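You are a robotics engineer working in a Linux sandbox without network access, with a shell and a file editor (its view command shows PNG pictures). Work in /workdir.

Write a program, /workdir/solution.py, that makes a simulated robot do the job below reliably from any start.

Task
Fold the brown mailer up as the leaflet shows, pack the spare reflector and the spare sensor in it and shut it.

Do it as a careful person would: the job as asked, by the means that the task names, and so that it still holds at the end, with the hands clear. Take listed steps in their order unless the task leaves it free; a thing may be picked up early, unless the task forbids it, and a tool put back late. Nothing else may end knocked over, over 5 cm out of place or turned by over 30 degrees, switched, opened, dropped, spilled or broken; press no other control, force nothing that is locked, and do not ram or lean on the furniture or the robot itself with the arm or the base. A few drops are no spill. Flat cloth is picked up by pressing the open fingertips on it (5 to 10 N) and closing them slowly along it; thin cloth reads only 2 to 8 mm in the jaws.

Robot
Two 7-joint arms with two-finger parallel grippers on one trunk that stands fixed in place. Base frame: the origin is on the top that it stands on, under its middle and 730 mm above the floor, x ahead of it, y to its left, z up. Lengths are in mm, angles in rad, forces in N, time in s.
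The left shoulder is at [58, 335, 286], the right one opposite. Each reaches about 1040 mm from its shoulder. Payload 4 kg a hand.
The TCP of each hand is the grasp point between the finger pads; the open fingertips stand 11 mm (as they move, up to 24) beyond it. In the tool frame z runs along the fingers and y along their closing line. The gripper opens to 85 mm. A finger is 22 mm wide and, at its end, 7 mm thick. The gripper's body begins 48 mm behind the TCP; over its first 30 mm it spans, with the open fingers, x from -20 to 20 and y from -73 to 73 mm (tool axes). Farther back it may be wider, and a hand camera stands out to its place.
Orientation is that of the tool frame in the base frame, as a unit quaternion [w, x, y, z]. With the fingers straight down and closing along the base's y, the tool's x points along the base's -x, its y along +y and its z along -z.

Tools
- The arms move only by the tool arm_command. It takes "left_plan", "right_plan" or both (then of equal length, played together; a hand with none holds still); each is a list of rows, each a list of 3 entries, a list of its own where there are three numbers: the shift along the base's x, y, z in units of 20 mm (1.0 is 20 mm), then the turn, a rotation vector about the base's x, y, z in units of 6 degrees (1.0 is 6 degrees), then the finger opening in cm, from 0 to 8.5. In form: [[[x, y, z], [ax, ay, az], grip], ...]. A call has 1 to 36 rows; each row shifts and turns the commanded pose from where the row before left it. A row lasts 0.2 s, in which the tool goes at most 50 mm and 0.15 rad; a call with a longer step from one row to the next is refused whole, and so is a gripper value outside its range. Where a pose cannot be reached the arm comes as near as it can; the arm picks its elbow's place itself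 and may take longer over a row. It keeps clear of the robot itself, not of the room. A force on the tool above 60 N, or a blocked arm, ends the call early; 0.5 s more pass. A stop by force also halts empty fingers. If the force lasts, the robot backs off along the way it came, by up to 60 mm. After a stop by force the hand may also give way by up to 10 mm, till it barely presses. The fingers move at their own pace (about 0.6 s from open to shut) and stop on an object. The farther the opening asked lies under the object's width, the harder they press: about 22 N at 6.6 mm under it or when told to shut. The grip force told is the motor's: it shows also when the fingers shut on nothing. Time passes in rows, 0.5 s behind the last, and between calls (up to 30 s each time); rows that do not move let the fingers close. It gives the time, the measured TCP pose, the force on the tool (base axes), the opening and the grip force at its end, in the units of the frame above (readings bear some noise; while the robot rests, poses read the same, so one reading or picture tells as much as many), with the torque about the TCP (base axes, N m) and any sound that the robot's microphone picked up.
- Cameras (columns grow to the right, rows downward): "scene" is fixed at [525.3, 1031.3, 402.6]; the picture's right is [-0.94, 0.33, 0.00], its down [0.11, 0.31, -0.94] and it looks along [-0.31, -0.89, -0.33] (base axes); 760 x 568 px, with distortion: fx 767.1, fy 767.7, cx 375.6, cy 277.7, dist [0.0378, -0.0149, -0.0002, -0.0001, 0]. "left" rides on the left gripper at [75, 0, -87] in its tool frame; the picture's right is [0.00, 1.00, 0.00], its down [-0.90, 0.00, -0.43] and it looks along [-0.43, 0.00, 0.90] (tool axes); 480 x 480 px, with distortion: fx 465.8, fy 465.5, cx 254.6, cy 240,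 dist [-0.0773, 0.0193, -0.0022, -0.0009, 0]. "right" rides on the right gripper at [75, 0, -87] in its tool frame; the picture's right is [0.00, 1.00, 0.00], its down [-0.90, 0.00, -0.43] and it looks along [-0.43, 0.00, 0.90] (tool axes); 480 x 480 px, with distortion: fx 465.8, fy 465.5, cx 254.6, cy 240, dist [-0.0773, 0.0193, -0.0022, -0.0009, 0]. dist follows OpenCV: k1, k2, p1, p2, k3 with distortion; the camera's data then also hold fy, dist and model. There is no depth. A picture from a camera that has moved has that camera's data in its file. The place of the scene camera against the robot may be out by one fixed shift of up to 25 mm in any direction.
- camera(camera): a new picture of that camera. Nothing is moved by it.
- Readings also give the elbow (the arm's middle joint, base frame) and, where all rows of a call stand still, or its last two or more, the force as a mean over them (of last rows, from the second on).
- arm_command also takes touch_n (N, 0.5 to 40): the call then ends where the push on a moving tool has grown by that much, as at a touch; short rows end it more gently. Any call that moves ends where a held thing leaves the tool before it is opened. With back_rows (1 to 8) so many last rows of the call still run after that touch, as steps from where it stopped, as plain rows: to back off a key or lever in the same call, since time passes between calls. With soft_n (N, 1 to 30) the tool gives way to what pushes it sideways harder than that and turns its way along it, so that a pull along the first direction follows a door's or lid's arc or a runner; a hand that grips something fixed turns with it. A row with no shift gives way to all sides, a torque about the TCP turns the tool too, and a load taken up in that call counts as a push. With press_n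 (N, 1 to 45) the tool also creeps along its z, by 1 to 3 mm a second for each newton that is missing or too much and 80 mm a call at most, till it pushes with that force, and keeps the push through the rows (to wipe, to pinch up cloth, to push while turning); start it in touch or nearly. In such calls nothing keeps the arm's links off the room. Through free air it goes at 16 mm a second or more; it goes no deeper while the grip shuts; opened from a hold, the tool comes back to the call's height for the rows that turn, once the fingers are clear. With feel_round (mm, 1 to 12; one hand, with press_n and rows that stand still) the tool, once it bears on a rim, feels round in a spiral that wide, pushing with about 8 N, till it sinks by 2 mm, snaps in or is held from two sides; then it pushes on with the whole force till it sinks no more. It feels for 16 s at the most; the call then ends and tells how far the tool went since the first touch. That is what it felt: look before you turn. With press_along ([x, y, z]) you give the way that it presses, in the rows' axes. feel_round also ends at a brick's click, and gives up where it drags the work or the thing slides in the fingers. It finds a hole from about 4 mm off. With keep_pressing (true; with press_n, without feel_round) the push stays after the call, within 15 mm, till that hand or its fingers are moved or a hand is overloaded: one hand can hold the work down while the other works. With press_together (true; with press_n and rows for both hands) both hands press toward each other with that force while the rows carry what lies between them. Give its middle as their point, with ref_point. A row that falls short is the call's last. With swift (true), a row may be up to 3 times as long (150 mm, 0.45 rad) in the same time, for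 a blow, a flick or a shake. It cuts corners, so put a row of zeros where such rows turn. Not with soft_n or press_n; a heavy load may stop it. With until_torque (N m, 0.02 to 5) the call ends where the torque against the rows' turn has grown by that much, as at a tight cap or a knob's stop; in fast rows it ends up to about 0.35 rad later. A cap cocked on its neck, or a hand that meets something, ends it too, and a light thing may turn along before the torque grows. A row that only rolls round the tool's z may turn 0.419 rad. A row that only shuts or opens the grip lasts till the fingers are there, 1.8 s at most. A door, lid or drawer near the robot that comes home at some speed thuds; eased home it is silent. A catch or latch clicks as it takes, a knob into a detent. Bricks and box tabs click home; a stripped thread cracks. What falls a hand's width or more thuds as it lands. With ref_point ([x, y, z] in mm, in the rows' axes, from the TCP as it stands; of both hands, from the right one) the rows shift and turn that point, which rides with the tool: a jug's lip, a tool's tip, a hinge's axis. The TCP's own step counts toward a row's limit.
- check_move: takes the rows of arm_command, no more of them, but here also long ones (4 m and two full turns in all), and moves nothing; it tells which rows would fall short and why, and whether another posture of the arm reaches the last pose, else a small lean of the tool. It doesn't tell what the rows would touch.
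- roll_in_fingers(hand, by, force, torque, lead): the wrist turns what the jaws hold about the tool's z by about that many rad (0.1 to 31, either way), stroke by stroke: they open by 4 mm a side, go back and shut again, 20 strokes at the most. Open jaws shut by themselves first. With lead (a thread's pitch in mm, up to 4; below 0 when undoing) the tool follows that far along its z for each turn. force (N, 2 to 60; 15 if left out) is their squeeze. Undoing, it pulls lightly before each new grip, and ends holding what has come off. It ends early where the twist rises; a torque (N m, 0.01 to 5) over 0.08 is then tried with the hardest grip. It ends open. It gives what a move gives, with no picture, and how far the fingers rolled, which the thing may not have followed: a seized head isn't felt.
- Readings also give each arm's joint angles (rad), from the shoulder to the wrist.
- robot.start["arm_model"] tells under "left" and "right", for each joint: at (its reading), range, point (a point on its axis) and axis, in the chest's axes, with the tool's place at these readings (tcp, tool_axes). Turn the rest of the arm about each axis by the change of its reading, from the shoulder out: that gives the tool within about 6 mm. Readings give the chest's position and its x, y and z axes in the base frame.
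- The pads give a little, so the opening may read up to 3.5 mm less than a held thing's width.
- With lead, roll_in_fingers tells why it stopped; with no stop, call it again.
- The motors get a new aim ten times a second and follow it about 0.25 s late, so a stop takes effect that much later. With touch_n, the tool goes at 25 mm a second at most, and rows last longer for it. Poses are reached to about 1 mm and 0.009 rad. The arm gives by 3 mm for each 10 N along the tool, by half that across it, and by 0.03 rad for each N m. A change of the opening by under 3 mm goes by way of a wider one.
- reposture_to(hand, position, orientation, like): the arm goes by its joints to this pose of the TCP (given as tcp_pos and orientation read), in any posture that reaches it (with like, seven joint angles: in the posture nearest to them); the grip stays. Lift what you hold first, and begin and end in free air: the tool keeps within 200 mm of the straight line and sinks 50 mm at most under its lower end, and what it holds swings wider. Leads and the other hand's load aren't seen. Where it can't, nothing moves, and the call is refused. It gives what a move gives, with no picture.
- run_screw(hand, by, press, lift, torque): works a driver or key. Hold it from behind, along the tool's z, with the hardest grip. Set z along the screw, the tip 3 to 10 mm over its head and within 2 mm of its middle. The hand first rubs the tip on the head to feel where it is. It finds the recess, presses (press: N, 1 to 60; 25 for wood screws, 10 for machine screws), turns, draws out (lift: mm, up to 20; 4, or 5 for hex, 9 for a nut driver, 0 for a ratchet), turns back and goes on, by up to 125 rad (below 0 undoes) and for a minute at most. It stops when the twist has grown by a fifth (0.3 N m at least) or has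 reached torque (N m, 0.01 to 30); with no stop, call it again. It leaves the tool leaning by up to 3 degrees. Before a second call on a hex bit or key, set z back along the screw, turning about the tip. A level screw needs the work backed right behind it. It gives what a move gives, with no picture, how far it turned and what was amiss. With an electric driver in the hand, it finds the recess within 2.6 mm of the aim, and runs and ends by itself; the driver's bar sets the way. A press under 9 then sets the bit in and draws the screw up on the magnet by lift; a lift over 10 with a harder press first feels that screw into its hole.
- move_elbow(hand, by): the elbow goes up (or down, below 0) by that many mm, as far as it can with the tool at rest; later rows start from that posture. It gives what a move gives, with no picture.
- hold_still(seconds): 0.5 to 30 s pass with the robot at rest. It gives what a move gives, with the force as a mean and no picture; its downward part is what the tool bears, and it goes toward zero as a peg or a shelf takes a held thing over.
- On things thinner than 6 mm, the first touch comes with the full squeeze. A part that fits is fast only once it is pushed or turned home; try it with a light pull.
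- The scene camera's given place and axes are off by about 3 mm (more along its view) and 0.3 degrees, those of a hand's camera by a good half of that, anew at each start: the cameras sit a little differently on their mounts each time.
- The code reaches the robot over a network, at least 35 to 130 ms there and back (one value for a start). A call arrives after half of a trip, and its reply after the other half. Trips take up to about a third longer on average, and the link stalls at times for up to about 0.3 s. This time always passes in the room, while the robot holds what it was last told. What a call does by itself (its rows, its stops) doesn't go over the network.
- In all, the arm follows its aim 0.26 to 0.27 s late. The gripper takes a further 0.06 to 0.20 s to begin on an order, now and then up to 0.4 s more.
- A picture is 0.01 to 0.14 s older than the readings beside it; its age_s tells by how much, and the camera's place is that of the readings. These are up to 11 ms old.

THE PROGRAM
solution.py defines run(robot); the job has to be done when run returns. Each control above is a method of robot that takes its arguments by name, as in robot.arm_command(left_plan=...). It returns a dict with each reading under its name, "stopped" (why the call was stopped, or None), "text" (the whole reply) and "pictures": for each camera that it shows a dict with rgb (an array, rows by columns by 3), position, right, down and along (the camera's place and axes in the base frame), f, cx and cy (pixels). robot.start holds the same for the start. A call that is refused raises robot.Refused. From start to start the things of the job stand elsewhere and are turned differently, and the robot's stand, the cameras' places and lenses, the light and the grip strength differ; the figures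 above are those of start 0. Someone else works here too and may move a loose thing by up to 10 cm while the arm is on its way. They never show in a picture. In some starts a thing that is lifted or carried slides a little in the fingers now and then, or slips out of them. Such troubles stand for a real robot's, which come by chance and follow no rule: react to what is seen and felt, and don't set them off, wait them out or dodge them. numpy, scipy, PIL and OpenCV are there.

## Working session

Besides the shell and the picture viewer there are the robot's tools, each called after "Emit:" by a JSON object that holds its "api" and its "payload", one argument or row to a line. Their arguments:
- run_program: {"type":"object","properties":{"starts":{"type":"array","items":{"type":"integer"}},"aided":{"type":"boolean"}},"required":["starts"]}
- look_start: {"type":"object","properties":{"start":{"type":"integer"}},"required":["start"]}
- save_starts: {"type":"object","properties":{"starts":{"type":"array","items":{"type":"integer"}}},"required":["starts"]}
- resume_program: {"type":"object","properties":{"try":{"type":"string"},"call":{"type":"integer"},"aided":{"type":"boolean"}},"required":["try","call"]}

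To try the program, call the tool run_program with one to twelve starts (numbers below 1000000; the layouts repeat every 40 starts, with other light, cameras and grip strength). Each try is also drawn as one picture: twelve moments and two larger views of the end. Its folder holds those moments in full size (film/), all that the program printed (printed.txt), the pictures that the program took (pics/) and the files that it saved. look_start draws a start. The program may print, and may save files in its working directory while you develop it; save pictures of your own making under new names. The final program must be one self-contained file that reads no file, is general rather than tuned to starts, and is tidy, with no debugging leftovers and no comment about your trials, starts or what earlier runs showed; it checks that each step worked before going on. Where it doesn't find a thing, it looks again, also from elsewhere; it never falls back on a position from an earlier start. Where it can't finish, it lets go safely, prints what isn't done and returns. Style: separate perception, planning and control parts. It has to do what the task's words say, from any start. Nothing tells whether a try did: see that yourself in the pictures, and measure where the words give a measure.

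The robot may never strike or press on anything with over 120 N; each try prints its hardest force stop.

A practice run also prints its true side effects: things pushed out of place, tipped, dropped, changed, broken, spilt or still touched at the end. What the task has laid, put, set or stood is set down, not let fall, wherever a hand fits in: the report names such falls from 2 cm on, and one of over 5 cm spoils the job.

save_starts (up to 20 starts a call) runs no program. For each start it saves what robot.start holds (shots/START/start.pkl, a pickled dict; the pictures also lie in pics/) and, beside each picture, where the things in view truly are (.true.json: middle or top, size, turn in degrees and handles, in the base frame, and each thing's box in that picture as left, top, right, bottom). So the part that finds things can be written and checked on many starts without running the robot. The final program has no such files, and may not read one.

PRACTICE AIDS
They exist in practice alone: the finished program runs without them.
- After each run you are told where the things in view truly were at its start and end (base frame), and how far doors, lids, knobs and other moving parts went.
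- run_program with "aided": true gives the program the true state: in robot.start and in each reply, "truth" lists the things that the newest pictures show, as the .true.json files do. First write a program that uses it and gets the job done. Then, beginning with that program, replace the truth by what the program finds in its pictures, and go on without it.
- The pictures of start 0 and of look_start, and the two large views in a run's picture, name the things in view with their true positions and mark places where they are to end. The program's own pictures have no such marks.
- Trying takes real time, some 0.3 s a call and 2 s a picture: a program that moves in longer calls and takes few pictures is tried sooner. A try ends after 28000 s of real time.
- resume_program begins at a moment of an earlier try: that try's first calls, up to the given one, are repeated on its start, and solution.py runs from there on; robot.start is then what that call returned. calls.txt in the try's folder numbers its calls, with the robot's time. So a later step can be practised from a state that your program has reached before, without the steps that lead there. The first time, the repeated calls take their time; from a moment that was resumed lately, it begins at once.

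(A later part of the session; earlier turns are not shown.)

```bash
cd /workdir && for s in 0 1 23; do echo == $s; cut -c1-260 runs/041_start$s/log.txt; done
```

```text
== 0
STEP 0 finding the mailer and the spare parts call=0 clock=0
#2 views_from:1078 l 298,238,400 g85 r 300,-239,399 g85 | x=258 y=75 yaw=58 
#5 views_from:1078 l 381,150,400 g85 r 381,-151,401 g85 | 
#8 views_from:1078 l 300,240,400 g85 r 299,-240,400 g85 | 
SEEN#10 survey:1091 mis=0.001 259.2,74.7,57.5 
{'left': array([-0.5,  0.3, -1.5, -0. ,  0. , -0.2]), 'right': array([ 0.9,  1.9,  0.7, -0.1,  0.1,  0.1])} {'left': array([0.9, 1. , 1.1]), 'right': array([1. , 1. , 1.1])}
ITEM#10 find:1114 reflector [245.4 463.2] 64 [0.8] err [ 1.4 -3.8] 0 z9.0 t0
ITEM#10 find:1114 sensor [  92.6 -131. ] 149 [0.62] err [ 3.1 -0.5] 1 z11.0 t0
STEP 1 making room call=10 clock=19
STEP 2 making room call=10 clock=19
#11 stand_by:1120 r 400,-329,520 g85 | 
check left every row is in reach
grasp sensor left 149 0 0 0 [ 280.  -320.    39.5]
#14 approach:1163 l 92,-133,95 g67 | 
ITEM#15 approach:1167 sensor [  91.4 -129.1] 148 [0.85, 0.29] err [1.9 1.4] 0 z11.0 t0
#16 transfer:1184 l 92,-129,62 g67 | 
#17 transfer:1185 l 92,-127,26 g67 | 
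#18 transfer:1186 l 92,-128,26 g42 | x=260 y=79 
#20 transfer:1191 l 282,-320,57 e2,0,18 g33 | stopped in row 10 (left hand): the held thing left the tool; the commanded pose is now the measured one
#21 hands_off:1058 l 283,-319,199 g33 | 
#22 stand_by:1120 l 282,-319,210 e-68,-619,-90 g33 |  left hand out of reach, approached as far as the arm can: row 1 (row 1: the arm would meet the other arm; short by 22.0 mm and 0.0 rad)
FAILED clear_away the left hand could not reach its place
STEP 3 the front wall call=22 clock=60
check left right left hand would fall short: row 2 (row 2: the arm would meet the other arm; short by 59.0 mm and 0.314 rad; another posture of the arm reaches the last pose)
right hand would fall short: row 2, 5 (row
check left right left hand would fall short: row 2 (row 2: the arm would meet the other arm; short by 43.0 mm and 0.244 rad; another posture of the arm reaches the last pose)
right hand would fall short: row 2, 4, 5, 
check left right left hand would fall short: row 2 (row 2: the arm would meet the other arm; short by 44.0 mm and 0.227 rad; another posture of the arm reaches the last pose)
right hand would fall short: row 2, 6 (row
check left right right hand would fall short: row 6 (row 6: the arm would meet the other arm; short by 8.0 mm and 0.052 rad; no clear posture reaches the last pose from here; it does with the tool turned by [0.052, -0
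check left right right hand would fall short: row 6 (row 6: the arm would meet the other arm; short by 16.0 mm and 0.105 rad; no clear posture reaches the last pose from here; it does with the tool turned by [-0.436, 
check left right left hand would fall short: row 2, 3 (row 2: the arm would meet the other arm; short by 60.0 mm and 0.332 rad; another posture of the arm reaches the last pose)
right hand would fall short: row 3, 6 (
check left right left hand would fall short: row 2 (row 2: the arm would meet the other arm; short by 57.0 mm and 0.297 rad; another posture of the arm reaches the last pose)
right hand would fall short: row 2, 4, 5, 
check right left left hand would fall short: row 3, 4, 5, 6 (row 3: the arm would meet the other arm; short by 71.0 mm and 0.122 rad; another posture of the arm reaches the last pose)
right hand would fall short: row 
check left right left hand would fall short: row 2 (row 2: the arm would meet the other arm; short by 44.0 mm and 0.122 rad; another posture of the arm reaches the last pose)
right hand would fall short: row 2, 6 (row
check left right left hand would fall short: row 2, 7 (row 2: the arm would meet the other arm; short by 59.0 mm and 0.14 rad; another posture of the arm reaches the last pose)
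right hand would fall short: row 2, 6, 7
check left right left hand would fall short: row 2, 7 (row 2: the arm would meet the other arm; short by 55.0 mm and 0.157 rad; another posture of the arm reaches the last pose)
right hand would fall short: row 2, 5, 
check left right right hand would fall short: row 6, 7 (row 6: joint 6 at its end (1 is at the shoulder); short by 48.0 mm and 0.279 rad; no clear posture reaches the last pose from here; it does with the tool turned 
check left right every row is in reach
handle 1 40 -90 10 (-40, 35, 3.0) (180, 0)
#36 fetch_blank:1276 l 292,-290,211 e-134,-376,1 g33 r 386,-300,521 e177,-360,327 g85 |  left hand out of reach, approached as far as the arm can: row 3 (row 3: the arm would meet the other arm; short by 23.0 mm and 0.105 rad) right hand out of reach, approach
FAILED fold_front_wall the left hand could not reach its place
check left right left hand would fall short: row 2 (row 2: the arm would meet the other arm; short by 79.0 mm and 0.436 rad; another posture of the arm reaches the last pose)
right hand would fall short: row 2, 4, 5 (
check left right left hand would fall short: row 2 (row 2: the arm would meet the other arm; short by 79.0 mm and 0.436 rad; another posture of the arm reaches the last pose)
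right hand would fall short: row 2, 6, 7 (
check left right left hand would fall short: row 2, 4 (row 2: the arm would meet the other arm; short by 85.0 mm and 0.436 rad; another posture of the arm reaches the last pose)
right hand would fall short: row 2, 4, 
check left right left hand would fall short: row 2 (row 2: the arm would meet the other arm; short by 109.0 mm and 0.367 rad; another posture of the arm reaches the last pose)
right hand would fall short: row 2, 6, 7 
check left right left hand would fall short: row 2, 7 (row 2: the arm would meet the other arm; short by 109.0 mm and 0.367 rad; another posture of the arm reaches the last pose)
right hand would fall short: row 2, 6,
check left right left hand would fall short: row 2 (row 2: the arm would meet the other arm; short by 78.0 mm and 0.436 rad; another posture of the arm reaches the last pose)
right hand would fall short: row 2, 6, 7 (
check left right left hand would fall short: row 2, 4 (row 2: the arm would meet the other arm; short by 85.0 mm and 0.436 rad; another posture of the arm reaches the last pose)
right hand would fall short: row 2, 4, 
check right left left hand would fall short: row 2, 3, 4, 5, 6 (row 2: the arm would meet the other arm; short by 100.0 mm and 0.227 rad; another posture of the arm reaches the last pose)
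right hand would fall short: 
check left right left hand would fall short: row 2, 7 (row 2: the arm would meet the other arm; short by 118.0 mm and 0.367 rad; another posture of the arm reaches the last pose)
right hand would fall short: row 2, 6,
check left right left hand would fall short: row 2, 7 (row 2: the arm would meet the other arm; short by 118.0 mm and 0.367 rad; another posture of the arm reaches the last pose)
right hand would fall short: row 2, 6,
check left right left hand would fall short: row 2, 7 (row 2: the arm would meet the other arm; short by 109.0 mm and 0.367 rad; another posture of the arm reaches the last pose)
right hand would fall short: row 2, 5,
check left right left hand would fall short: row 2, 7 (row 2: the arm would meet the other arm; short by 85.0 mm and 0.436 rad; another posture of the arm reaches the last pose)
right hand would fall short: row 2, 6, 
check left right left hand would fall short: row 2 (row 2: the arm would meet the other arm; short by 78.0 mm and 0.436 rad; another posture of the arm reaches the last pose)
right hand would fall short: row 2 (row 2:
check left right left hand would fall short: row 2 (row 2: the arm would meet the other arm; short by 78.0 mm and 0.436 rad; another posture of the arm reaches the last pose)
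right hand would fall short: row 2, 4 (row
check left right left hand would fall short: row 2, 7 (row 2: the arm would meet the other arm; short by 109.0 mm and 0.367 rad; another posture of the arm reaches the last pose)
right hand would fall short: row 2, 5,
FAILED fold_front_wall the hands cannot get at the front wall
check left right left hand would fall short: row 2 (row 2: the arm would meet the other arm; short by 79.0 mm and 0.436 rad; another posture of the arm reaches the last pose)
right hand would fall short: row 2, 4, 5 (
check left right left hand would fall short: row 2 (row 2: the arm would meet the other arm; short by 79.0 mm and 0.436 rad; another posture of the arm reaches the last pose)
right hand would fall short: row 2, 6, 7 (
check left right left hand would fall short: row 2, 4 (row 2: the arm would meet the other arm; short by 85.0 mm and 0.436 rad; another posture of the arm reaches the last pose)
right hand would fall short: row 2, 4, 
check left right left hand would fall short: row 2 (row 2: the arm would meet the other arm; short by 109.0 mm and 0.367 rad; another posture of the arm reaches the last pose)
right hand would fall short: row 2, 6, 7 
check left right left hand would fall short: row 2, 7 (row 2: the arm would meet the other arm; short by 109.0 mm and 0.367 rad; another posture of the arm reaches the last pose)
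right hand would fall short: row 2, 6,
check left right left hand would fall short: row 2 (row 2: the arm would meet the other arm; short by 78.0 mm and 0.436 rad; another posture of the arm reaches the last pose)
right hand would fall short: row 2, 6, 7 (
check left right left hand would fall short: row 2, 4 (row 2: the arm would meet the other arm; short by 85.0 mm and 0.436 rad; another posture of the arm reaches the last pose)
right hand would fall short: row 2, 4, 
check right left left hand would fall short: row 2, 3, 4, 5, 6 (row 2: the arm would meet the other arm; short by 100.0 mm and 0.227 rad; another posture of the arm reaches the last pose)
right hand would fall short: 
check left right left hand would fall short: row 2, 7 (row 2: the arm would meet the other arm; short by 118.0 mm and 0.367 rad; another posture of the arm reaches the last pose)
right hand would fall short: row 2, 6,
check left right left hand would fall short: row 2, 7 (row 2: the arm would meet the other arm; short by 118.0 mm and 0.367 rad; another posture of the arm reaches the last pose)
right hand would fall short: row 2, 6,
check left right left hand would fall short: row 2, 7 (row 2: the arm would meet the other arm; short by 109.0 mm and 0.367 rad; another posture of the arm reaches the last pose)
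right hand would fall short: row 2, 5,
check left right left hand would fall short: row 2, 7 (row 2: the arm would meet the other arm; short by 85.0 mm and 0.436 rad; another posture of the arm reaches the last pose)
right hand would fall short: row 2, 6, 
check left right left hand would fall short: row 2 (row 2: the arm would meet the other arm; short by 78.0 mm and 0.436 rad; another posture of the arm reaches the last pose)
right hand would fall short: row 2 (row 2:
check left right left hand would fall short: row 2 (row 2: the arm would meet the other arm; short by 78.0 mm and 0.436 rad; another posture of the arm reaches the last pose)
right hand would fall short: row 2, 4 (row
check left right left hand would fall short: row 2, 7 (row 2: the arm would meet the other arm; short by 109.0 mm and 0.367 rad; another posture of the arm reaches the last pose)
right hand would fall short: row 2, 5,
FAILED fold_front_wall the hands cannot get at the front wall
== 1
STEP 0 finding the mailer and the spare parts call=0 clock=0
#2 views_from:1078 l 540,-38,389 e240,-278,-11 g85 r 446,-527,399 e146,-287,-1 g85 | x=258 y=-129 yaw=106 
FAILED survey the left hand could not reach its place
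#4 views_from:1078 l 540,-38,392 e240,-278,-8 g85 r 446,-527,401 e146,-287,1 g85 | 
FAILED survey the left hand could not reach its place
#6 views_from:1078 l 539,-37,396 e239,-277,-4 g85 r 446,-527,401 e146,-287,1 g85 | 
FAILED survey the left hand could not reach its place
== 23
STEP 0 finding the mailer and the spare parts call=0 clock=0
#2 views_from:1078 l 298,240,400 g85 r 299,-240,400 g85 | x=198 y=89 yaw=58 
#5 views_from:1078 l 379,150,400 g85 r 380,-150,400 g85 | 
#8 views_from:1078 l 301,239,400 g85 r 299,-240,400 g85 | 
SEEN#10 survey:1091 mis=0.002 198.8,87.9,58.0 
{'left': array([ 0.2, -0.6,  1. ,  0.2,  0.1, -0. ]), 'right': array([0.2, 0.6, 1. , 0. , 0. , 0. ])} {'left': array([1., 1., 1.]), 'right': array([0.9, 1. , 1.1])}
ITEM#10 find:1114 reflector [164.5 397.7] 45 [0.82] err [ 0.5 -4.3] 0 z9.0 t0
#11 stand_by:1120 l 350,300,300 g85 | 
#12 views_from:1078 r 311,-191,330 g85 | 
#14 views_from:1078 r 310,-191,329 g85 | 
ITEM#15 find:1114 sensor [  39.1 -241.7] 2 [0.42] err [ 1.6 -0.5] 0 z11.0 t0
STEP 1 making room call=15 clock=36
STEP 2 making room call=15 clock=36
check right right hand would fall short: row 5, 6, 7, 8, 9 (row 5: the arm would meet the robot's body; short by 12.0 mm and 0.0 rad; another posture of the arm reaches the last pose)
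check right right hand would fall short: row 5, 6, 7, 8, 9 (row 5: the arm would meet the robot's body; short by 10.0 mm and 0.0 rad; another posture of the arm reaches the last pose)
check right right hand would fall short: row 5, 6, 7, 8, 9 (row 5: the arm would meet the robot's body; short by 7.0 mm and 0.0 rad; another posture of the arm reaches the last pose)
#19 views_from:1078 r 310,-192,330 g85 | 
#21 views_from:1078 r 310,-192,330 g85 | 
ITEM#22 find:1114 sensor [  38.4 -242. ] 2 [0.42] err [ 0.9 -0.8] 0 z11.0 t0
FAILED clear_away no hand can take the sensor
check right right hand would fall short: row 5, 6, 7, 8, 9 (row 5: the arm would meet the robot's body; short by 12.0 mm and 0.0 rad; another posture of the arm reaches the last pose)
check right right hand would fall short: row 5, 6, 7, 8, 9 (row 5: the arm would meet the robot's body; short by 10.0 mm and 0.0 rad; another posture of the arm reaches the last pose)
check right right hand would fall short: row 6, 7, 8, 9 (row 6: the arm would meet the robot's body; short by 33.0 mm and 0.0 rad; another posture of the arm reaches the last pose)
#26 views_from:1078 r 310,-192,330 g85 | 
#28 views_from:1078 r 310,-192,331 g85 | 
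ITEM#29 find:1114 sensor [  39.  -241.6] 2 [0.44] err [ 1.5 -0.3] 0 z11.0 t0
FAILED clear_away no hand can take the sensor
check right right hand would fall short: row 5, 6, 7, 8, 9 (row 5: the arm would meet the robot's body; short by 10.0 mm and 0.0 rad; another posture of the arm reaches the last pose)
check right right hand would fall short: row 5, 6, 7, 8, 9 (row 5: the arm would meet the robot's body; short by 7.0 mm and 0.0 rad; another posture of the arm reaches the last pose)
check right right hand would fall short: row 6, 7, 8, 9 (row 6: the arm would meet the robot's body; short by 35.0 mm and 0.0 rad; another posture of the arm reaches the last pose)
#33 views_from:1078 r 311,-192,330 g85 | 
#35 views_from:1078 r 310,-192,330 g85 | 
ITEM#36 find:1114 sensor [  39.1 -241.3] 3 [0.42] err [ 1.6 -0.1] 1 z11.0 t0
FAILED clear_away no hand can take the sensor
```

```bash
cd /workdir && cut -c1-230 runs/041_start17/log.txt
```

```text
STEP 0 finding the mailer and the spare parts call=0 clock=0
#2 views_from:1078 l 301,240,399 g85 r 299,-239,400 g85 | x=240 y=227 yaw=111 
#5 views_from:1078 l 380,150,400 g85 r 380,-151,400 g85 | 
#8 views_from:1078 l 301,240,401 g85 r 299,-240,400 g85 | 
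SEEN#10 survey:1091 mis=0.002 240.6,225.2,111.3  OFF y:225/227
{'left': array([-0.5,  1.1,  0. , -0.1, -0.1, -0.1]), 'right': array([-1. ,  0.9, -1. , -0.1, -0.1,  0. ])} {'left': array([1. , 1. , 1.1]), 'right': array([1., 1., 1.])}
ITEM#10 find:1114 reflector [316.4 572.4] 54 [0.76] err [ 0.4 -5.6] 0 z9.0 t0
#11 stand_by:1120 l 350,302,298 g85 | 
#12 views_from:1078 r 309,-102,329 g85 | 
#14 views_from:1078 r 311,-98,332 g85 | 
ITEM#15 find:1114 sensor [  71.5 -149.2] 36 [0.45] err [ 1.8 -0.3] 0 z11.0 t0
STEP 1 making room call=15 clock=35
STEP 2 making room call=15 clock=35
check right every row is in reach
grasp sensor right 36 24 0 0 [ 271.7 -320.    41.8]
#17 approach:1163 r 100,-130,91 g67 | 
ITEM#18 approach:1167 sensor [  69.3 -149.5] 36 [0.65, 0.77] err [-0.4 -0.7] 0 z11.0 t0
#19 transfer:1184 r 86,-136,60 g67 | 
#20 transfer:1185 r 73,-144,28 g67 | 
#21 transfer:1186 r 73,-144,29 g42 | 
#22 transfer:1191 r 270,-319,42 g42 | 
#23 transfer:1197 r 271,-318,29 e-1,2,4 g42 | stopped in row 9 (right hand): the force on the tool changed by as much as was asked; the commanded pose now lies on the row's line, as far along as the tool got
#24 transfer:1200 r 299,-318,144 g51 | 
ITEM#25 transfer:1205 sensor [ 265.7 -318.4] -0 [0.66, 0.76, 1.0] err [ 1.2 -0.4] -0 z11.0 t0
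STEP 3 the front wall call=25 clock=55
check left right every row is in reach
handle 1 40 -90 0 (-40, 35, 3.0) (180, 0)
#27 fetch_blank:1276 l 332,367,211 g85 r 223,174,195 g85 | 
#28 pin:1035 r 224,175,20 g85 | 
#29 pin:1036 r 222,176,13 e0,1,11 F-1,-7,19 g86 | 
SEEN#30 fetch_blank:1279 mis=0.005 240.2,226.5,111.2 
#31 raise_edge:1251 l 358,314,29 g0 | 
#32 raise_edge:1253 l 327,305,61 g0 | x=237 
#33 raise_edge:1254 l 367,320,26 g0 | 
#34 raise_edge:1256 l 312,297,67 g0 | 
#35 ease_back:1259 l 356,316,27 g0 | 
#36 fetch_blank:1284 l 332,368,209 g0 | 
SEEN#37 fetch_blank:1285 mis=0.004 237.8,226.3,112.4 F=4
FAILED fold_front_wall the front wall did not rise
#38 hands_off:1058 r 223,176,201 g85 | 
check left right every row is in reach
handle 1 40 -90 0 (-40, 35, 3.0) (180, 0)
#40 fetch_blank:1276 l 324,370,209 g0 r 221,177,194 g85 | 
#41 pin:1035 r 220,176,22 g85 | 
#42 pin:1036 r 221,176,13 e0,0,11 F-2,-5,22 g86 | 
SEEN#43 fetch_blank:1279 mis=0.003 237.8,226.2,112.3 
#44 raise_edge:1251 l 356,317,28 g0 | 
#45 raise_edge:1253 l 328,307,68 e4,3,4 F8,6,2 g0 | yaw=113 F=43 
#46 raise_edge:1254 l 362,323,27 g0 | F=17 
#47 raise_edge:1256 l 309,300,71 e1,2,3 F3,3,2 g0 | F=76 
#48 ease_back:1259 l 352,318,29 g0 | F=36 
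#49 fetch_blank:1284 l 322,370,212 e-3,0,2 g0 | 
SEEN#50 fetch_blank:1285 mis=0.004 237.4,226.9,113.3 F=35
#51 fetch_blank:1288 l 326,308,81 e3,1,0 g60 | 
#52 fetch_blank:1289 l 302,299,59 g3 | F=69 
#53 fetch_blank:1291 r 238,-120,160 g85 | 
#54 fetch_blank:1292 l 367,40,59 F1,2,3 g3 | x=278 y=1 yaw=90 
#55 pin:1035 r 230,-17,22 g85 | 
#56 pin:1036 r 229,-14,15 e1,0,11 F0,-6,28 g86 | 
#57 fold_front_wall:1305 l 396,41,93 g60 | F=36 
#58 fold_front_wall:1308 l 413,101,209 g0 | 
SEEN#59 fold_front_wall:1309 mis=0.003 279.8,-0.4,89.8 F=36 OFF x:280/278
#60 fold_front_wall:1312 l 426,33,36 g0 | 
#61 fold_front_wall:1313 l 321,36,62 e4,-1,1 F6,2,0 g0 | F=134 
#62 fold_front_wall:1316 l 308,36,41 e5,-1,13 F4,4,29 g0 | F=162 rfe=-79 lfe=-79 
#63 fold_front_wall:1317 l 389,36,78 g0 | F=86 rfe=-39 lfe=-39 
#64 fold_front_wall:1319 l 391,149,230 g0 r 389,-151,230 g85 | 
SEEN#66 fold_front_wall:1319 mis=0.002 278.3,-0.2,89.4 F=88 rfe=-36 lfe=-37
STEP 4 the ears call=66 clock=154
#67 pin:1035 r 219,-85,23 g85 | 
#68 pin:1036 r 221,-86,13 e0,-1,11 F-3,-6,31 g86 | 
SEEN#69 crease_side:1329 mis=0.004 279.5,-0.3,89.8 
#70 crease_side:1333 l 398,109,55 g0 | 
#71 crease_side:1334 l 332,60,56 g0 | F=82 rfe=172 
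#72 crease_side:1335 l 317,137,57 g0 | rfe=88 
#73 raise_edge:1251 l 194,180,32 g0 | 
#74 raise_edge:1253 l 189,154,68 e-3,6,2 F1,12,11 g0 | x=276 rbe=42 
#75 raise_edge:1254 l 192,191,28 g0 | rbe=17 
#76 raise_edge:1256 l 192,130,70 g0 | rbe=80 
#77 crease_side:1339 l 190,60,36 F-2,0,6 g0 | rbe=172 
#78 crease_side:1340 l 192,141,74 g0 | rbe=89 
#79 raise_edge:1251 l 269,253,30 g0 | 
#80 raise_edge:1253 l 272,224,69 e1,5,4 F3,13,10 g0 | y=-1 rT=10 rI=35 
#81 raise_edge:1254 l 272,262,29 g0 | rT=0 rI=13 
#82 raise_edge:1256 l 270,202,72 g0 | rT=13 rI=65 
#83 ease_back:1259 l 270,252,32 g0 | rT=1 rI=30 
#84 crease_side:1346 l 389,149,230 g0 r 390,-151,229 g85 | 
SEEN#86 crease_side:1346 mis=0.002 277.3,-1.5,90.0 F=85 rfe=-1 rbe=88 rI=32 OFF rfe:-1/88
STEP 5 the ears call=86 clock=206
#87 pin:1035 l 222,84,22 g85 | rbe=82 
#88 pin:1036 l 222,83,13 e1,0,11 F-2,2,27 g86 | 
SEEN#89 crease_side:1329 mis=0.002 277.2,-0.5,89.8  OFF rbe:88/82
#90 crease_side:1333 r 397,-110,59 e2,0,3 g0 | 
#91 crease_side:1334 r 330,-61,53 e-1,0,-3 g0 | F=77 lfe=168 
#92 crease_side:1335 r 311,-138,54 g0 | lfe=86 
#93 raise_edge:1251 r 189,-179,29 e0,2,-3 g0 | 
#94 raise_edge:1253 r 188,-154,67 e-2,-5,1 F1,-7,6 g0 | lbe=41 
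#95 raise_edge:1254 r 188,-193,29 e-1,-3,0 g0 | lbe=16 
#96 raise_edge:1256 r 188,-132,71 g0 | lbe=76 
#97 crease_side:1339 r 188,-62,35 e-1,-3,1 F1,-2,2 g0 | lbe=172 
#98 crease_side:1340 r 189,-142,73 g0 | lbe=89 
#99 raise_edge:1251 r 266,-256,33 e0,-3,2 g0 | 
#100 raise_edge:1253 r 267,-224,66 e0,-5,1 F3,-17,12 g0 | y=3 lT=11 lI=30 
#101 raise_edge:1254 r 266,-263,27 g0 | lT=0 lI=11 
#102 raise_edge:1256 r 266,-202,68 F0,-2,2 g0 | lT=12 lI=65 
#103 ease_back:1259 r 266,-252,29 g0 | lT=1 lI=30 
#104 crease_side:1346 l 388,149,232 g85 r 386,-151,229 g0 | 
SEEN#106 crease_side:1346 mis=0.002 276.1,2.2,89.6 F=91 lfe=-1 lbe=72 lI=35 OFF F:91/77 rbe:88/82 lfe:-1/86 lbe:72/88
STEP 6 the back wall and the first side wall call=106 clock=258
#107 raise_back_wall:1368 l 268,204,188 g85 r 264,-197,189 g0 | 
#108 pinch_ears:1359 l 188,108,101 g45 r 183,-101,101 g46 | 
#109 pinch_ears:1361 l 184,107,56 g3 r 184,-102,55 F1,-3,0 g3 | y=1 rbe=91 lbe=90 
#110 raise_back_wall:1373 l 237,104,57 e0,-1,3 F2,3,7 g3 r 237,-105,56 F1,-3,4 g3 | x=281 y=-1 B=47 
#111 let_go:1044 r 271,-104,101 g40 | lbe=89 
#112 pinch_ears:1359 r 208,-105,115 g45 | 
#113 pinch_ears:1361 r 212,-105,67 F-1,-2,0 g3 | lbe=91 
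#114 let_go:1044 l 267,103,101 e-3,-1,1 g40 | 
#115 pinch_ears:1359 l 207,103,113 g45 | 
#116 pinch_ears:1361 l 211,104,68 g3 | 
#117 raise_back_wall:1381 l 258,105,53 e1,0,3 F0,1,6 g4 r 258,-105,52 F1,-2,9 g3 | 
#118 let_go:1044 l 286,105,100 g40 | B=90 
#119 raise_back_wall:1384 l 390,150,231 g40 | 
SEEN#120 raise_back_wall:1384 mis=0.003 282.7,-0.1,89.8 B=88 OFF lI:35/29
#121 right_front_wall:1390 l 393,56,62 g0 | 
#122 right_front_wall:1391 l 390,53,63 g0 | x=279 y=2 F=87 
#123 roll_wall:1415 l 260,254,31 g0 | x=271 y=7 yaw=96 lbe=84 
#124 roll_wall:1416 l 259,78,112 g0 | x=269 rfe=90 rO=90 rT=11 rI=60 
#125 roll_wall:1418 l 259,166,114 g0 | rfe=88 rO=56 rT=2 rI=36 
#126 roll_wall:1419 l 261,124,105 g0 | rO=84 rT=4 rI=39 
#127 roll_wall:1420 l 260,101,87 e0,-2,3 F0,-1,6 g0 | rT=71 rI=57 
#128 roll_wall:1422 l 260,161,106 g50 | rO=60 rT=37 rI=35 
#129 roll_wall:1423 l 259,96,76 g50 | rO=90 rT=60 rI=51 
#130 roll_wall:1425 l 259,92,54 e0,4,2 F0,9,8 g46 | y=5 rfe=95 rbe=96 rT=73 rI=60 
#131 roll_wall:1425 l 259,93,43 e-1,3,2 F0,9,8 g42 | rT=82 rI=63 
#132 roll_wall:1425 l 259,95,36 e-1,5,6 F-3,12,15 g43 | rT=88 
#133 roll_wall:1425 l 260,98,34 e0,3,2 F0,7,9 g32 | y=2 rfe=92 rbe=94 rT=94 rI=66 lbe=86 
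#134 roll_wall:1425 l 262,100,34 F1,3,2 g25 | x=271 rT=83 rI=81 
#135 roll_wall:1425 l 261,104,35 F2,2,3 g20 | rfe=90 rbe=90 rT=74 rI=97 
#136 roll_wall:1426 l 261,107,35 e1,3,1 F3,6,4 g11 | rT=72 rI=108 
#137 roll_wall:1427 l 266,105,36 e5,2,2 F7,7,4 g12 | x=273 yaw=94 rT=76 rI=104 lbe=88 
#138 roll_wall:1428 l 260,105,34 g24 | y=5 lbe=86 
#139 roll_wall:1433 l 278,104,104 g0 | 
#140 roll_wall:1435 l 278,104,94 g0 | 
#141 roll_wall:1436 l 279,103,86 F1,-4,5 g0 | y=7 rT=81 rI=99  heard: click, click
#142 roll_wall:1437 l 278,105,103 g0 | 
STEP 7 the second side wall call=142 clock=362
#143 hold_wall:1446 l 264,105,107 g40 | 
#144 hold_wall:1447 l 266,108,46 e2,3,2 F3,9,6 g11 | y=3 
#145 let_go:1044 r 287,-106,98 g40 | x=263 y=-1 yaw=90 lfe=81 lbe=88 
#146 close_second_side:1463 r 285,-102,148 e-108,48,-82 g40 | B=85 stopped in row 3 (right hand): the arm was blocked (upper arm on something outside); the commanded pose is now the measured one
FAILED close_second_side a hand was stopped on its way: stopped in row 3 (right hand): the arm was blocked (upper arm on something outside); the commanded pose is now the measured one
#147 let_go:1044 l 278,105,104 g30 | 
#148 hands_off:1058 l 276,103,201 g30 | 
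#149 hands_off:1058 r 281,-102,156 e-3,1,-44 g40 | stopped in row 2 (right hand): the arm was blocked (upper arm on something outside); the commanded pose is now the measured one
#150 hold_wall:1446 l 263,104,107 g40 | 
#151 hold_wall:1447 l 266,104,48 e1,0,4 F1,0,8 g10 | 
#152 close_second_side:1463 r 280,-101,164 e-112,50,-66 g40 | stopped in row 2 (right hand): the arm was blocked (upper arm on something outside); the commanded pose is now the measured one
FAILED close_second_side a hand was stopped on its way: stopped in row 2 (right hand): the arm was blocked (upper arm on something outside); the commanded pose is now the measured one
#153 let_go:1044 l 277,106,105 e1,1,3 g30 | 
#154 hands_off:1058 l 277,104,204 e1,0,4 g30 | 
#155 hands_off:1058 r 277,-100,170 e-3,1,-30 g40 | stopped in row 2 (right hand): the arm was blocked (upper arm on something outside); the commanded pose is now the measured one
#156 hold_wall:1446 l 267,104,109 e2,-1,3 g41 | 
#157 hold_wall:1447 l 263,103,47 e-1,-1,3 F0,-1,6 g9 | 
#158 close_second_side:1463 r 276,-98,176 e-117,52,-54 g40 | stopped in row 2 (right hand): the arm was blocked; the commanded pose is now the measured one
FAILED close_second_side a hand was stopped on its way: stopped in row 2 (right hand): the arm was blocked; the commanded pose is now the measured one
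#159 let_go:1044 l 274,102,106 e-2,-3,3 g30 | 
#160 hands_off:1058 l 274,103,203 e-3,-2,3 g30 | 
#161 hands_off:1058 r 274,-86,186 e-2,13,-14 g40 | stopped in row 1 (right hand): the arm was blocked (upper arm on something outside); the commanded pose is now the measured one
```

```bash
cd /workdir && cut -c1-230 runs/041_start38/log.txt | sed -n 1,300p
```

```text
STEP 0 finding the mailer and the spare parts call=0 clock=0
#1 views_from:1078 l 300,239,401 g85 r 300,-240,400 g85 | x=156 y=-20 yaw=76 
#4 views_from:1078 l 379,152,400 g85 r 381,-150,400 g85 | 
#7 views_from:1078 l 300,240,400 g85 r 299,-240,400 g85 | 
SEEN#9 survey:1091 mis=0.023 158.2,-19.4,75.9  OFF x:158/156
{'left': array([ 0.3,  2.4,  2. , -0.1,  0.1, -0.2]), 'right': array([ 0.9,  0.6, -1.4, -0.1, -0. ,  0.1])} {'left': array([1., 1., 1.]), 'right': array([1., 1., 1.])}
ITEM#9 find:1114 reflector [184.4 309.1] 159 [0.85] err [4.4 1.1] 0 z9.0 t0
ITEM#9 find:1114 sensor [ 269.  -360.7] 112 [0.59] err [ 4.7 19.4] 1 z11.0 t0
STEP 1 making room call=9 clock=13
STEP 2 making room call=9 clock=13
STEP 3 the front wall call=9 clock=13
check right left every row is in reach
handle -1 -40 90 0 (40, 35, 3.0) (78, 0)
#11 fetch_blank:1276 r 265,-149,210 g85 l 136,26,197 e2,-1,3 g85 | 
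#12 pin:1035 l 133,31,20 e-1,3,-2 g85 | 
#13 pin:1036 l 133,29,13 e-1,1,11 F-2,9,31 g86 | 
SEEN#14 fetch_blank:1279 mis=0.005 157.0,-20.2,75.9 
#15 raise_edge:1251 r 286,-94,30 g0 | 
#16 raise_edge:1253 r 259,-88,63 e6,-2,0 F13,-7,7 g0 | x=154 F=39 
#17 raise_edge:1254 r 295,-95,24 g0 | F=15 
#18 raise_edge:1256 r 238,-80,68 F4,-1,4 g0 | F=74 
#19 ease_back:1259 r 287,-93,27 g0 | F=35 
#20 fetch_blank:1284 r 266,-147,206 e1,2,-4 g0 | 
SEEN#21 fetch_blank:1285 mis=0.003 155.9,-21.4,74.7 F=34 OFF x:156/154
#22 fetch_blank:1288 r 251,-91,81 g60 | 
#23 fetch_blank:1289 r 231,-82,62 F3,-2,3 g3 | F=69 
#25 fetch_blank:1291 l 240,119,160 g85 | 
#26 fetch_blank:1292 r 368,-39,62 F0,2,3 g3 | x=278 y=0 yaw=90 
#27 pin:1035 l 227,15,22 g85 | 
#28 pin:1036 l 228,15,15 e0,0,11 F-2,4,30 g86 | 
#29 fold_front_wall:1305 r 395,-39,96 e1,1,3 g61 | F=36 
#30 fold_front_wall:1308 r 414,-99,211 g0 | 
SEEN#31 fold_front_wall:1309 mis=0.003 279.4,-0.4,89.7 F=36
#32 fold_front_wall:1312 r 425,-37,37 g0 | 
#33 fold_front_wall:1313 r 320,-37,61 e3,0,0 F6,-1,1 g0 | F=135 
#34 fold_front_wall:1316 r 307,-37,40 e5,0,13 F5,-4,32 g0 | F=162 rfe=-79 lfe=-79 
#35 fold_front_wall:1317 r 388,-38,76 g0 | F=86 rfe=-39 lfe=-39 
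#36 fold_front_wall:1319 l 392,149,231 g85 r 388,-150,229 g0 | 
SEEN#38 fold_front_wall:1319 mis=0.002 278.9,-0.1,89.8 F=86 rfe=-38 lfe=-38
STEP 4 the ears call=38 clock=95
#39 pin:1035 r 221,-86,21 g85 | 
#40 pin:1036 r 224,-86,13 e1,-1,11 F-5,-6,32 g86 | 
SEEN#41 crease_side:1329 mis=0.002 279.4,-0.1,89.9 
#42 crease_side:1333 l 398,107,55 g0 | 
#43 crease_side:1334 l 334,62,56 g0 | F=75 rfe=169 
#44 crease_side:1335 l 316,141,57 e0,3,1 g0 | rfe=87 
#45 raise_edge:1251 l 193,184,32 e1,3,0 g0 | 
#46 raise_edge:1253 l 190,153,68 e-2,4,3 F1,10,9 g0 | rbe=43 
#47 raise_edge:1254 l 191,189,30 g0 | rbe=18 
#48 raise_edge:1256 l 192,128,70 g0 | rbe=81 
#49 crease_side:1339 l 192,59,35 F-1,0,5 g0 | rbe=172 
#50 crease_side:1340 l 192,140,72 g0 | rbe=89 
#51 raise_edge:1251 l 269,253,30 g0 | 
#52 raise_edge:1253 l 271,222,70 e1,4,5 F4,14,12 g0 | rT=9 rI=37 
#53 raise_edge:1254 l 270,262,29 g0 | rT=0 rI=14 
#54 raise_edge:1256 l 270,202,71 g0 | rT=12 rI=66 
#55 ease_back:1259 l 271,252,30 g0 | rT=1 rI=30 
#56 crease_side:1346 l 390,149,230 g0 r 392,-151,232 e3,0,2 g86 | 
SEEN#58 crease_side:1346 mis=0.005 278.6,-0.8,90.3 F=75 rfe=63 rbe=88 rI=34 OFF rfe:63/86
STEP 5 the ears call=58 clock=148
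#59 pin:1035 l 221,84,73 e-1,0,51 F0,0,3 g86 | stopped in row 19 (left hand): the force on the tool passed its limit at 60 N (the readings are from after the stop); the commanded pose is now the measured one
FAILED crease_side a hand was stopped on its way: stopped in row 19 (left hand): the force on the tool passed its limit at 60 N (the readings are from after the stop); the commanded pose is now the measured one
#60 hands_off:1058 l 222,84,200 g85 | 
#61 pin:1035 l 224,86,73 e2,2,51 F1,0,3 g86 | x=276 stopped in row 7 (left hand): the force on the tool passed its limit at 60 N (the readings are from after the stop); the commanded pose is now the measured one
FAILED crease_side a hand was stopped on its way: stopped in row 7 (left hand): the force on the tool passed its limit at 60 N (the readings are from after the stop); the commanded pose is now the measured one
#62 hands_off:1058 l 222,86,200 g85 | 
#63 pin:1035 l 222,86,23 g85 | y=2 rbe=72 
#64 pin:1036 l 222,84,13 e0,0,11 F-3,6,37 g86 | 
SEEN#65 crease_side:1329 mis=0.001 276.6,2.7,90.8  OFF rbe:88/72
#66 crease_side:1333 r 395,-105,58 g0 | 
#67 crease_side:1334 r 332,-57,53 e1,1,-3 g0 | F=77 lfe=170 
#68 crease_side:1335 r 317,-135,54 g0 | lfe=88 
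#69 raise_edge:1251 r 191,-178,28 e1,2,-3 g0 | 
#70 raise_edge:1253 r 189,-153,67 e-2,-5,2 F0,-9,8 g0 | lbe=42 
#71 raise_edge:1254 r 191,-190,30 g0 | lbe=17 
#72 raise_edge:1256 r 191,-130,70 g0 | lbe=78 
#73 crease_side:1339 r 192,-59,36 F0,-2,3 g0 | lbe=172 
#74 crease_side:1340 r 191,-140,74 g0 | lbe=89 
#75 raise_edge:1251 r 273,-253,31 e3,-2,0 g0 | 
#76 raise_edge:1253 r 267,-221,69 e-2,-5,4 F1,-15,12 g0 | lT=9 lI=36 
#77 raise_edge:1254 r 267,-260,29 e-3,-1,1 g0 | lT=1 lI=14 
#78 raise_edge:1256 r 268,-199,69 F1,-3,1 g0 | lT=12 lI=68 
#79 ease_back:1259 r 268,-249,31 g0 | lT=1 lI=32 
#80 crease_side:1346 l 385,153,227 e1,-2,-3 g85 r 386,-145,230 g0 | 
SEEN#82 crease_side:1346 mis=0.001 275.8,2.9,90.2 F=85 lfe=66 lbe=88 lI=33 OFF F:85/77 lfe:66/87
STEP 6 the back wall and the first side wall call=82 clock=208
#83 raise_back_wall:1368 l 264,203,190 g85 r 267,-198,190 g0 | 
#84 pinch_ears:1359 l 185,106,99 g45 r 184,-101,103 g45 | 
#85 pinch_ears:1361 l 184,108,57 g3 r 185,-102,55 g3 | rbe=90 
#86 raise_back_wall:1373 l 237,106,58 e0,2,3 F2,-1,4 g3 r 238,-104,56 F1,1,6 g3 | x=280 B=47 
#87 let_go:1044 r 270,-104,99 g40 | 
#88 pinch_ears:1359 r 208,-105,113 g45 | 
#89 pinch_ears:1361 r 211,-105,68 F1,2,0 g3 | y=0 
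#90 let_go:1044 l 270,106,101 g40 | 
#91 pinch_ears:1359 l 208,107,116 g45 | 
#92 pinch_ears:1361 l 211,104,68 g3 | 
#93 raise_back_wall:1381 l 257,104,52 F-1,2,7 g3 r 259,-106,52 F1,0,7 g3 | 
#94 let_go:1044 l 287,105,100 g40 | B=89 
#95 raise_back_wall:1384 l 390,149,230 g40 | 
SEEN#96 raise_back_wall:1384 mis=0.017 282.3,-0.4,90.1 B=89 OFF rbe:69/89
#97 right_front_wall:1390 l 389,57,64 e-1,3,2 g0 | 
#98 right_front_wall:1391 l 392,53,60 g0 | F=87 
#99 roll_wall:1415 l 258,254,29 g0 | x=271 y=4 yaw=95 rI=28 lbe=85 
#100 roll_wall:1416 l 261,78,111 g0 | rfe=90 rO=90 rT=10 rI=60 
#101 roll_wall:1418 l 261,164,114 g0 | rfe=87 rO=54 rT=2 rI=37 
#102 roll_wall:1419 l 261,124,104 g0 | rfe=89 rO=82 rT=4 rI=40 
#103 roll_wall:1420 l 262,100,88 e2,-3,3 F-1,-2,10 g0 | rO=84 rT=72 rI=56 
#104 roll_wall:1422 l 261,159,106 g50 | rfe=87 rO=58 rT=38 rI=35 
#105 roll_wall:1423 l 260,96,77 g50 | rfe=90 rO=90 rT=61 rI=51 
#106 roll_wall:1425 l 260,90,54 e2,3,2 F0,7,8 g46 | rT=73 rI=61 
#107 roll_wall:1425 l 260,91,43 F0,4,7 g42 | y=2 rfe=92 rbe=92 rT=81 rI=63 
#108 roll_wall:1425 l 261,93,35 e2,3,4 F0,8,11 g43 | rT=88 rI=62 
#109 roll_wall:1425 l 261,97,34 e2,3,2 F-1,7,7 g31 | rT=94 rI=66 
#110 roll_wall:1425 l 262,98,34 e3,0,1 F0,2,4 g26 | rT=86 rI=77 lbe=87 
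#111 roll_wall:1425 l 262,102,35 e3,0,1 F3,2,0 g20 | rfe=90 rbe=90 rT=75 rI=95 
#112 roll_wall:1426 l 262,106,36 F3,5,2 g10 | rT=70 rI=110 
#113 roll_wall:1427 l 265,104,36 e5,2,1 F5,6,4 g12 | y=0 yaw=93 rT=76 rI=104 
#114 roll_wall:1428 l 262,103,33 g24 | x=273 
#115 roll_wall:1433 l 279,102,104 g0 | 
#116 roll_wall:1435 l 278,102,94 g0 | y=2 
#117 roll_wall:1436 l 279,102,90 e2,-2,6 F-3,0,16 g0 | rT=86 rI=93  heard: click, click
#118 roll_wall:1437 l 279,103,103 g0 | 
STEP 7 the second side wall call=118 clock=310
#119 hold_wall:1446 l 265,103,106 g40 | 
#120 hold_wall:1447 l 266,105,47 e2,1,3 F1,3,7 g10 | 
#121 let_go:1044 r 288,-104,99 g40 | x=268 y=-2 yaw=90 B=84 
#122 close_second_side:1463 r 392,-151,229 g40 | 
SEEN#123 close_second_side:1463 mis=0.017 265.0,2.7,91.2 B=89 F=85 OFF x:265/267 y:3/-2
#124 roll_wall:1415 r 248,-257,30 g0 | 
#125 roll_wall:1416 r 245,-80,110 F0,0,3 g0 | x=266 lfe=89 lbe=89 lO=87 lT=11 lI=64 
#126 roll_wall:1418 r 246,-168,114 g0 | lfe=87 lO=50 lT=2 lI=39 
#127 roll_wall:1419 r 247,-127,104 F0,-1,2 g0 | lO=76 lT=5 lI=46 
#128 roll_wall:1420 r 247,-103,92 e2,2,7 F-2,1,18 g0 | lfe=89 lO=85 lT=78 lI=42 
#129 roll_wall:1422 r 247,-163,106 g50 | lfe=87 lO=51 lT=40 lI=36 
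#130 roll_wall:1423 r 245,-98,76 g50 | lfe=90 lO=90 lT=65 lI=51 
#131 roll_wall:1425 r 245,-92,53 g44 | lO=87 lT=77 lI=61 
#132 roll_wall:1425 r 245,-93,41 g40 | lT=87 lI=63 
#133 roll_wall:1425 r 246,-93,32 F-1,-2,4 g40 | lbe=92 lO=90 lI=65 
#134 roll_wall:1425 r 246,-97,32 g29 | lI=75 
#135 roll_wall:1425 r 245,-102,33 g23 | lbe=90 lT=81 lI=87 stopped in row 2 (right hand): the held thing left the tool; the commanded pose is now the measured one
#136 roll_wall:1425 r 244,-101,34 g23 | 
#137 roll_wall:1425 r 244,-104,35 g16 | lT=72 lI=102 
#138 roll_wall:1426 r 245,-107,35 g10 | lT=70 lI=110 
#139 roll_wall:1427 r 246,-105,36 F2,-1,3 g11 | lT=75 lI=106 tilt1 
#140 roll_wall:1428 r 245,-107,34 g25 | lT=73 
#141 roll_wall:1433 r 263,-104,104 g0 | 
#142 roll_wall:1435 r 262,-105,94 g0 | 
#143 roll_wall:1436 r 262,-104,92 e0,2,8 F0,0,18 g0 | lT=81 lI=98  heard: click, click
#144 roll_wall:1437 r 262,-106,105 g0 | 
#145 release_wall:1452 l 265,104,147 e1,0,4 g36 | 
#146 close_second_side:1466 l 372,149,230 g36 r 377,-149,230 g0 | 
SEEN#148 close_second_side:1466 mis=0.025 264.3,-1.2,89.8 rO=92 lO=93 OFF x:264/266
STEP 8 packing the reflector call=148 clock=380
#149 stand_by:1120 r 353,-301,300 e3,-1,0 g0 | 
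check left every row is in reach
grasp reflector left 339 26 0 0 [265.9  30.7  43.4]
#151 approach:1163 l 219,295,92 e0,-1,3 g77 | 
ITEM#152 approach:1167 reflector [183.4 306.3] 159 [0.85, 0.97] err [ 3.4 -1.7] 0 z9.0 t0
#153 transfer:1184 l 205,300,58 g77 | 
#154 transfer:1185 l 191,305,26 g77 | 
#155 transfer:1186 l 191,305,26 g52 | 
#156 transfer:1191 l 267,31,42 g52 | 
#157 transfer:1197 l 267,32,29 g52 | stopped in row 9 (left hand): the force on the tool changed by as much as was asked; the commanded pose now lies on the row's line, as far along as the tool got
#158 transfer:1200 l 299,33,142 g62 | 
ITEM#159 transfer:1205 reflector [253.3  33.5] -0 [0.88, 0.99, 1.0] err [-1.7  0.5] -0 z12.0 t0
STEP 9 packing the sensor call=159 clock=404
#160 stand_by:1120 l 350,299,301 g62 | 
check right every row is in reach
grasp sensor right 292 14 0 0 [263.2 -38.7  44.4]
#162 approach:1163 r 276,-381,94 g67 | 
ITEM#163 approach:1167 sensor [ 264.8 -379.7] 112 [0.68, 0.81] err [0.5 0.4] 1 z11.0 t0
#164 transfer:1184 r 269,-392,62 g67 | 
#165 transfer:1185 r 266,-382,28 g67 | 
#166 transfer:1186 r 266,-382,28 g42 | 
#167 transfer:1191 r 263,-39,45 g42 | 
#168 transfer:1197 r 264,-39,31 e1,0,4 g42 | stopped in row 9 (right hand): the force on the tool changed by as much as was asked; the commanded pose now lies on the row's line, as far along as the tool got
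#169 transfer:1200 r 281,-38,149 g51 | 
ITEM#170 transfer:1205 sensor [259.1 -38.7] -1 [0.82, 0.78, 1.0] err [-1.4  0.4] -0 z14.0 t0
STEP 10 the tuck flap call=170 clock=431
#171 prepare_lid:1573 l 386,138,392 g62 r 384,-140,390 g51 | 
SEEN#173 prepare_lid:1573 mis=0.062 266.8,-1.8,89.7 Lid=-2 B=85
#174 hold_wall:1446 r 293,-107,104 g40 | 
#175 hold_wall:1447 r 292,-106,48 e-1,0,4 F-1,-2,6 g10 | 
#176 crease_tuck:1487 l 173,21,294 g60 | 
#177 crease_tuck:1488 l 174,18,244 g3 j7=-2.964 | 
#178 crease_tuck:1491 l 183,17,187 e0,-1,3 F-1,2,7 g3 | Lid=-22 T=109 
#179 crease_tuck:1492 l 306,19,246 g40 | B=87 Lid=2 T=53 
#180 crease_tuck:1494 l 348,224,300 e0,-3,0 g40 | 
#181 release_wall:1452 r 292,-108,145 g36 | 
#182 crease_tuck:1496 l 388,138,391 g40 r 386,-142,392 g36 | 
SEEN#184 crease_tuck:1496 mis=0.058 268.1,-0.6,89.9 Lid=2 T=56
STEP 11 shutting the lid call=184 clock=468
#185 enter_wings:1508 l 212,161,201 g70 r 212,-160,203 g70 | 
#186 enter_wings:1509 l 212,146,167 g3 r 211,-148,166 g3 | x=274 Lid=8 
#187 enter_wings:1512 l 259,92,163 F0,2,0 g3 r 260,-92,162 F0,-2,3 g3 | y=1 rW=96 lW=95 
#188 enter_wings:1513 l 300,93,124 F0,3,1 g3 r 299,-93,124 F-1,-2,3 g3 | Lid=35 
#189 enter_wings:1514 l 314,94,92 g3 r 314,-95,91 F-1,-2,6 g3 | rW=93 lW=93 
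#190 leave_wing:1518 r 353,-97,105 g22 | y=-2 lW=88 
#191 leave_wing:1519 r 392,-190,163 g0 | Lid=53 
#192 shut_lid:1535 r 328,-190,229 g0 | 
#193 shut_lid:1536 r 200,-1,116 g0 | 
#194 shut_lid:1537 r 212,0,108 F-2,-1,3 g0 | 
#195 leave_wing:1518 l 353,96,106 g22 | rW=88 
#196 leave_wing:1519 l 394,190,166 g0 | 
#197 shut_lid:1539 l 357,1,182 e3,2,2 g0 | 
#198 shut_lid:1541 l 355,0,151 F0,0,2 g0 | T=66 
#199 shut_lid:1541 l 348,0,142 e3,1,1 g0 | T=85 
#200 shut_lid:1541 l 338,0,138 F4,0,2 g0 | T=102 
#201 shut_lid:1541 l 334,0,135 e3,1,2 F4,-1,3 g0 | T=110 
#202 shut_lid:1543 l 339,0,123 e3,1,1 F4,0,2 g0 r 214,0,105 F-5,0,6 g0 | Lid=58 
#203 shut_lid:1543 l 343,0,112 e3,0,0 F4,1,0 g0 r 215,0,103 F-5,0,5 g0 | Lid=64 
#204 shut_lid:1543 l 346,0,100 F4,-1,1 g0 r 217,0,100 F-5,0,5 g0 | Lid=69 T=109 
#205 shut_lid:1544 l 358,0,149 g0 | T=63 
#206 shut_lid:1545 r 222,0,94 e3,1,4 F-2,-1,9 g0 | Lid=80 
#207 shut_lid:1546 l 318,-3,103 F2,1,5 g0 | Lid=87 T=46 
#208 shut_lid:1547 l 319,-3,90 e1,-2,6 F0,1,12 g0 | F=85 Lid=93 T=-14 
#209 shut_lid:1548 l 319,128,183 g0 r 220,-129,190 g0 | Lid=71 T=8 
#210 shut_lid:1550 l 379,148,230 g0 r 378,-149,230 g0 | 
SEEN#212 shut_lid:1550 mis=0.001 275.0,0.3,89.8 Lid=92 T=81 rW=78 lW=75 OFF Lid:92/71 T:81/8 rW:78/88 lW:75/88
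FAILED shut_lid the lid does not stay shut
#213 enter_wings:1508 l 222,160,201 g70 r 222,-158,202 g70 | 
#214 enter_wings:1509 l 218,147,167 g0 r 215,-146,167 g0 | 
FAILED shut_lid the left hand missed the wing
#215 hands_off:1058 l 218,148,200 g0 | 
#216 hands_off:1058 r 216,-147,201 g0 | 
#217 enter_wings:1508 l 221,161,202 g70 r 219,-160,201 g70 | 
#218 enter_wings:1509 l 218,147,167 g0 r 216,-146,166 g0 | 
FAILED shut_lid the left hand missed the wing
#219 hands_off:1058 l 216,146,200 g0 | 
#220 hands_off:1058 r 216,-145,200 g0 | 
```

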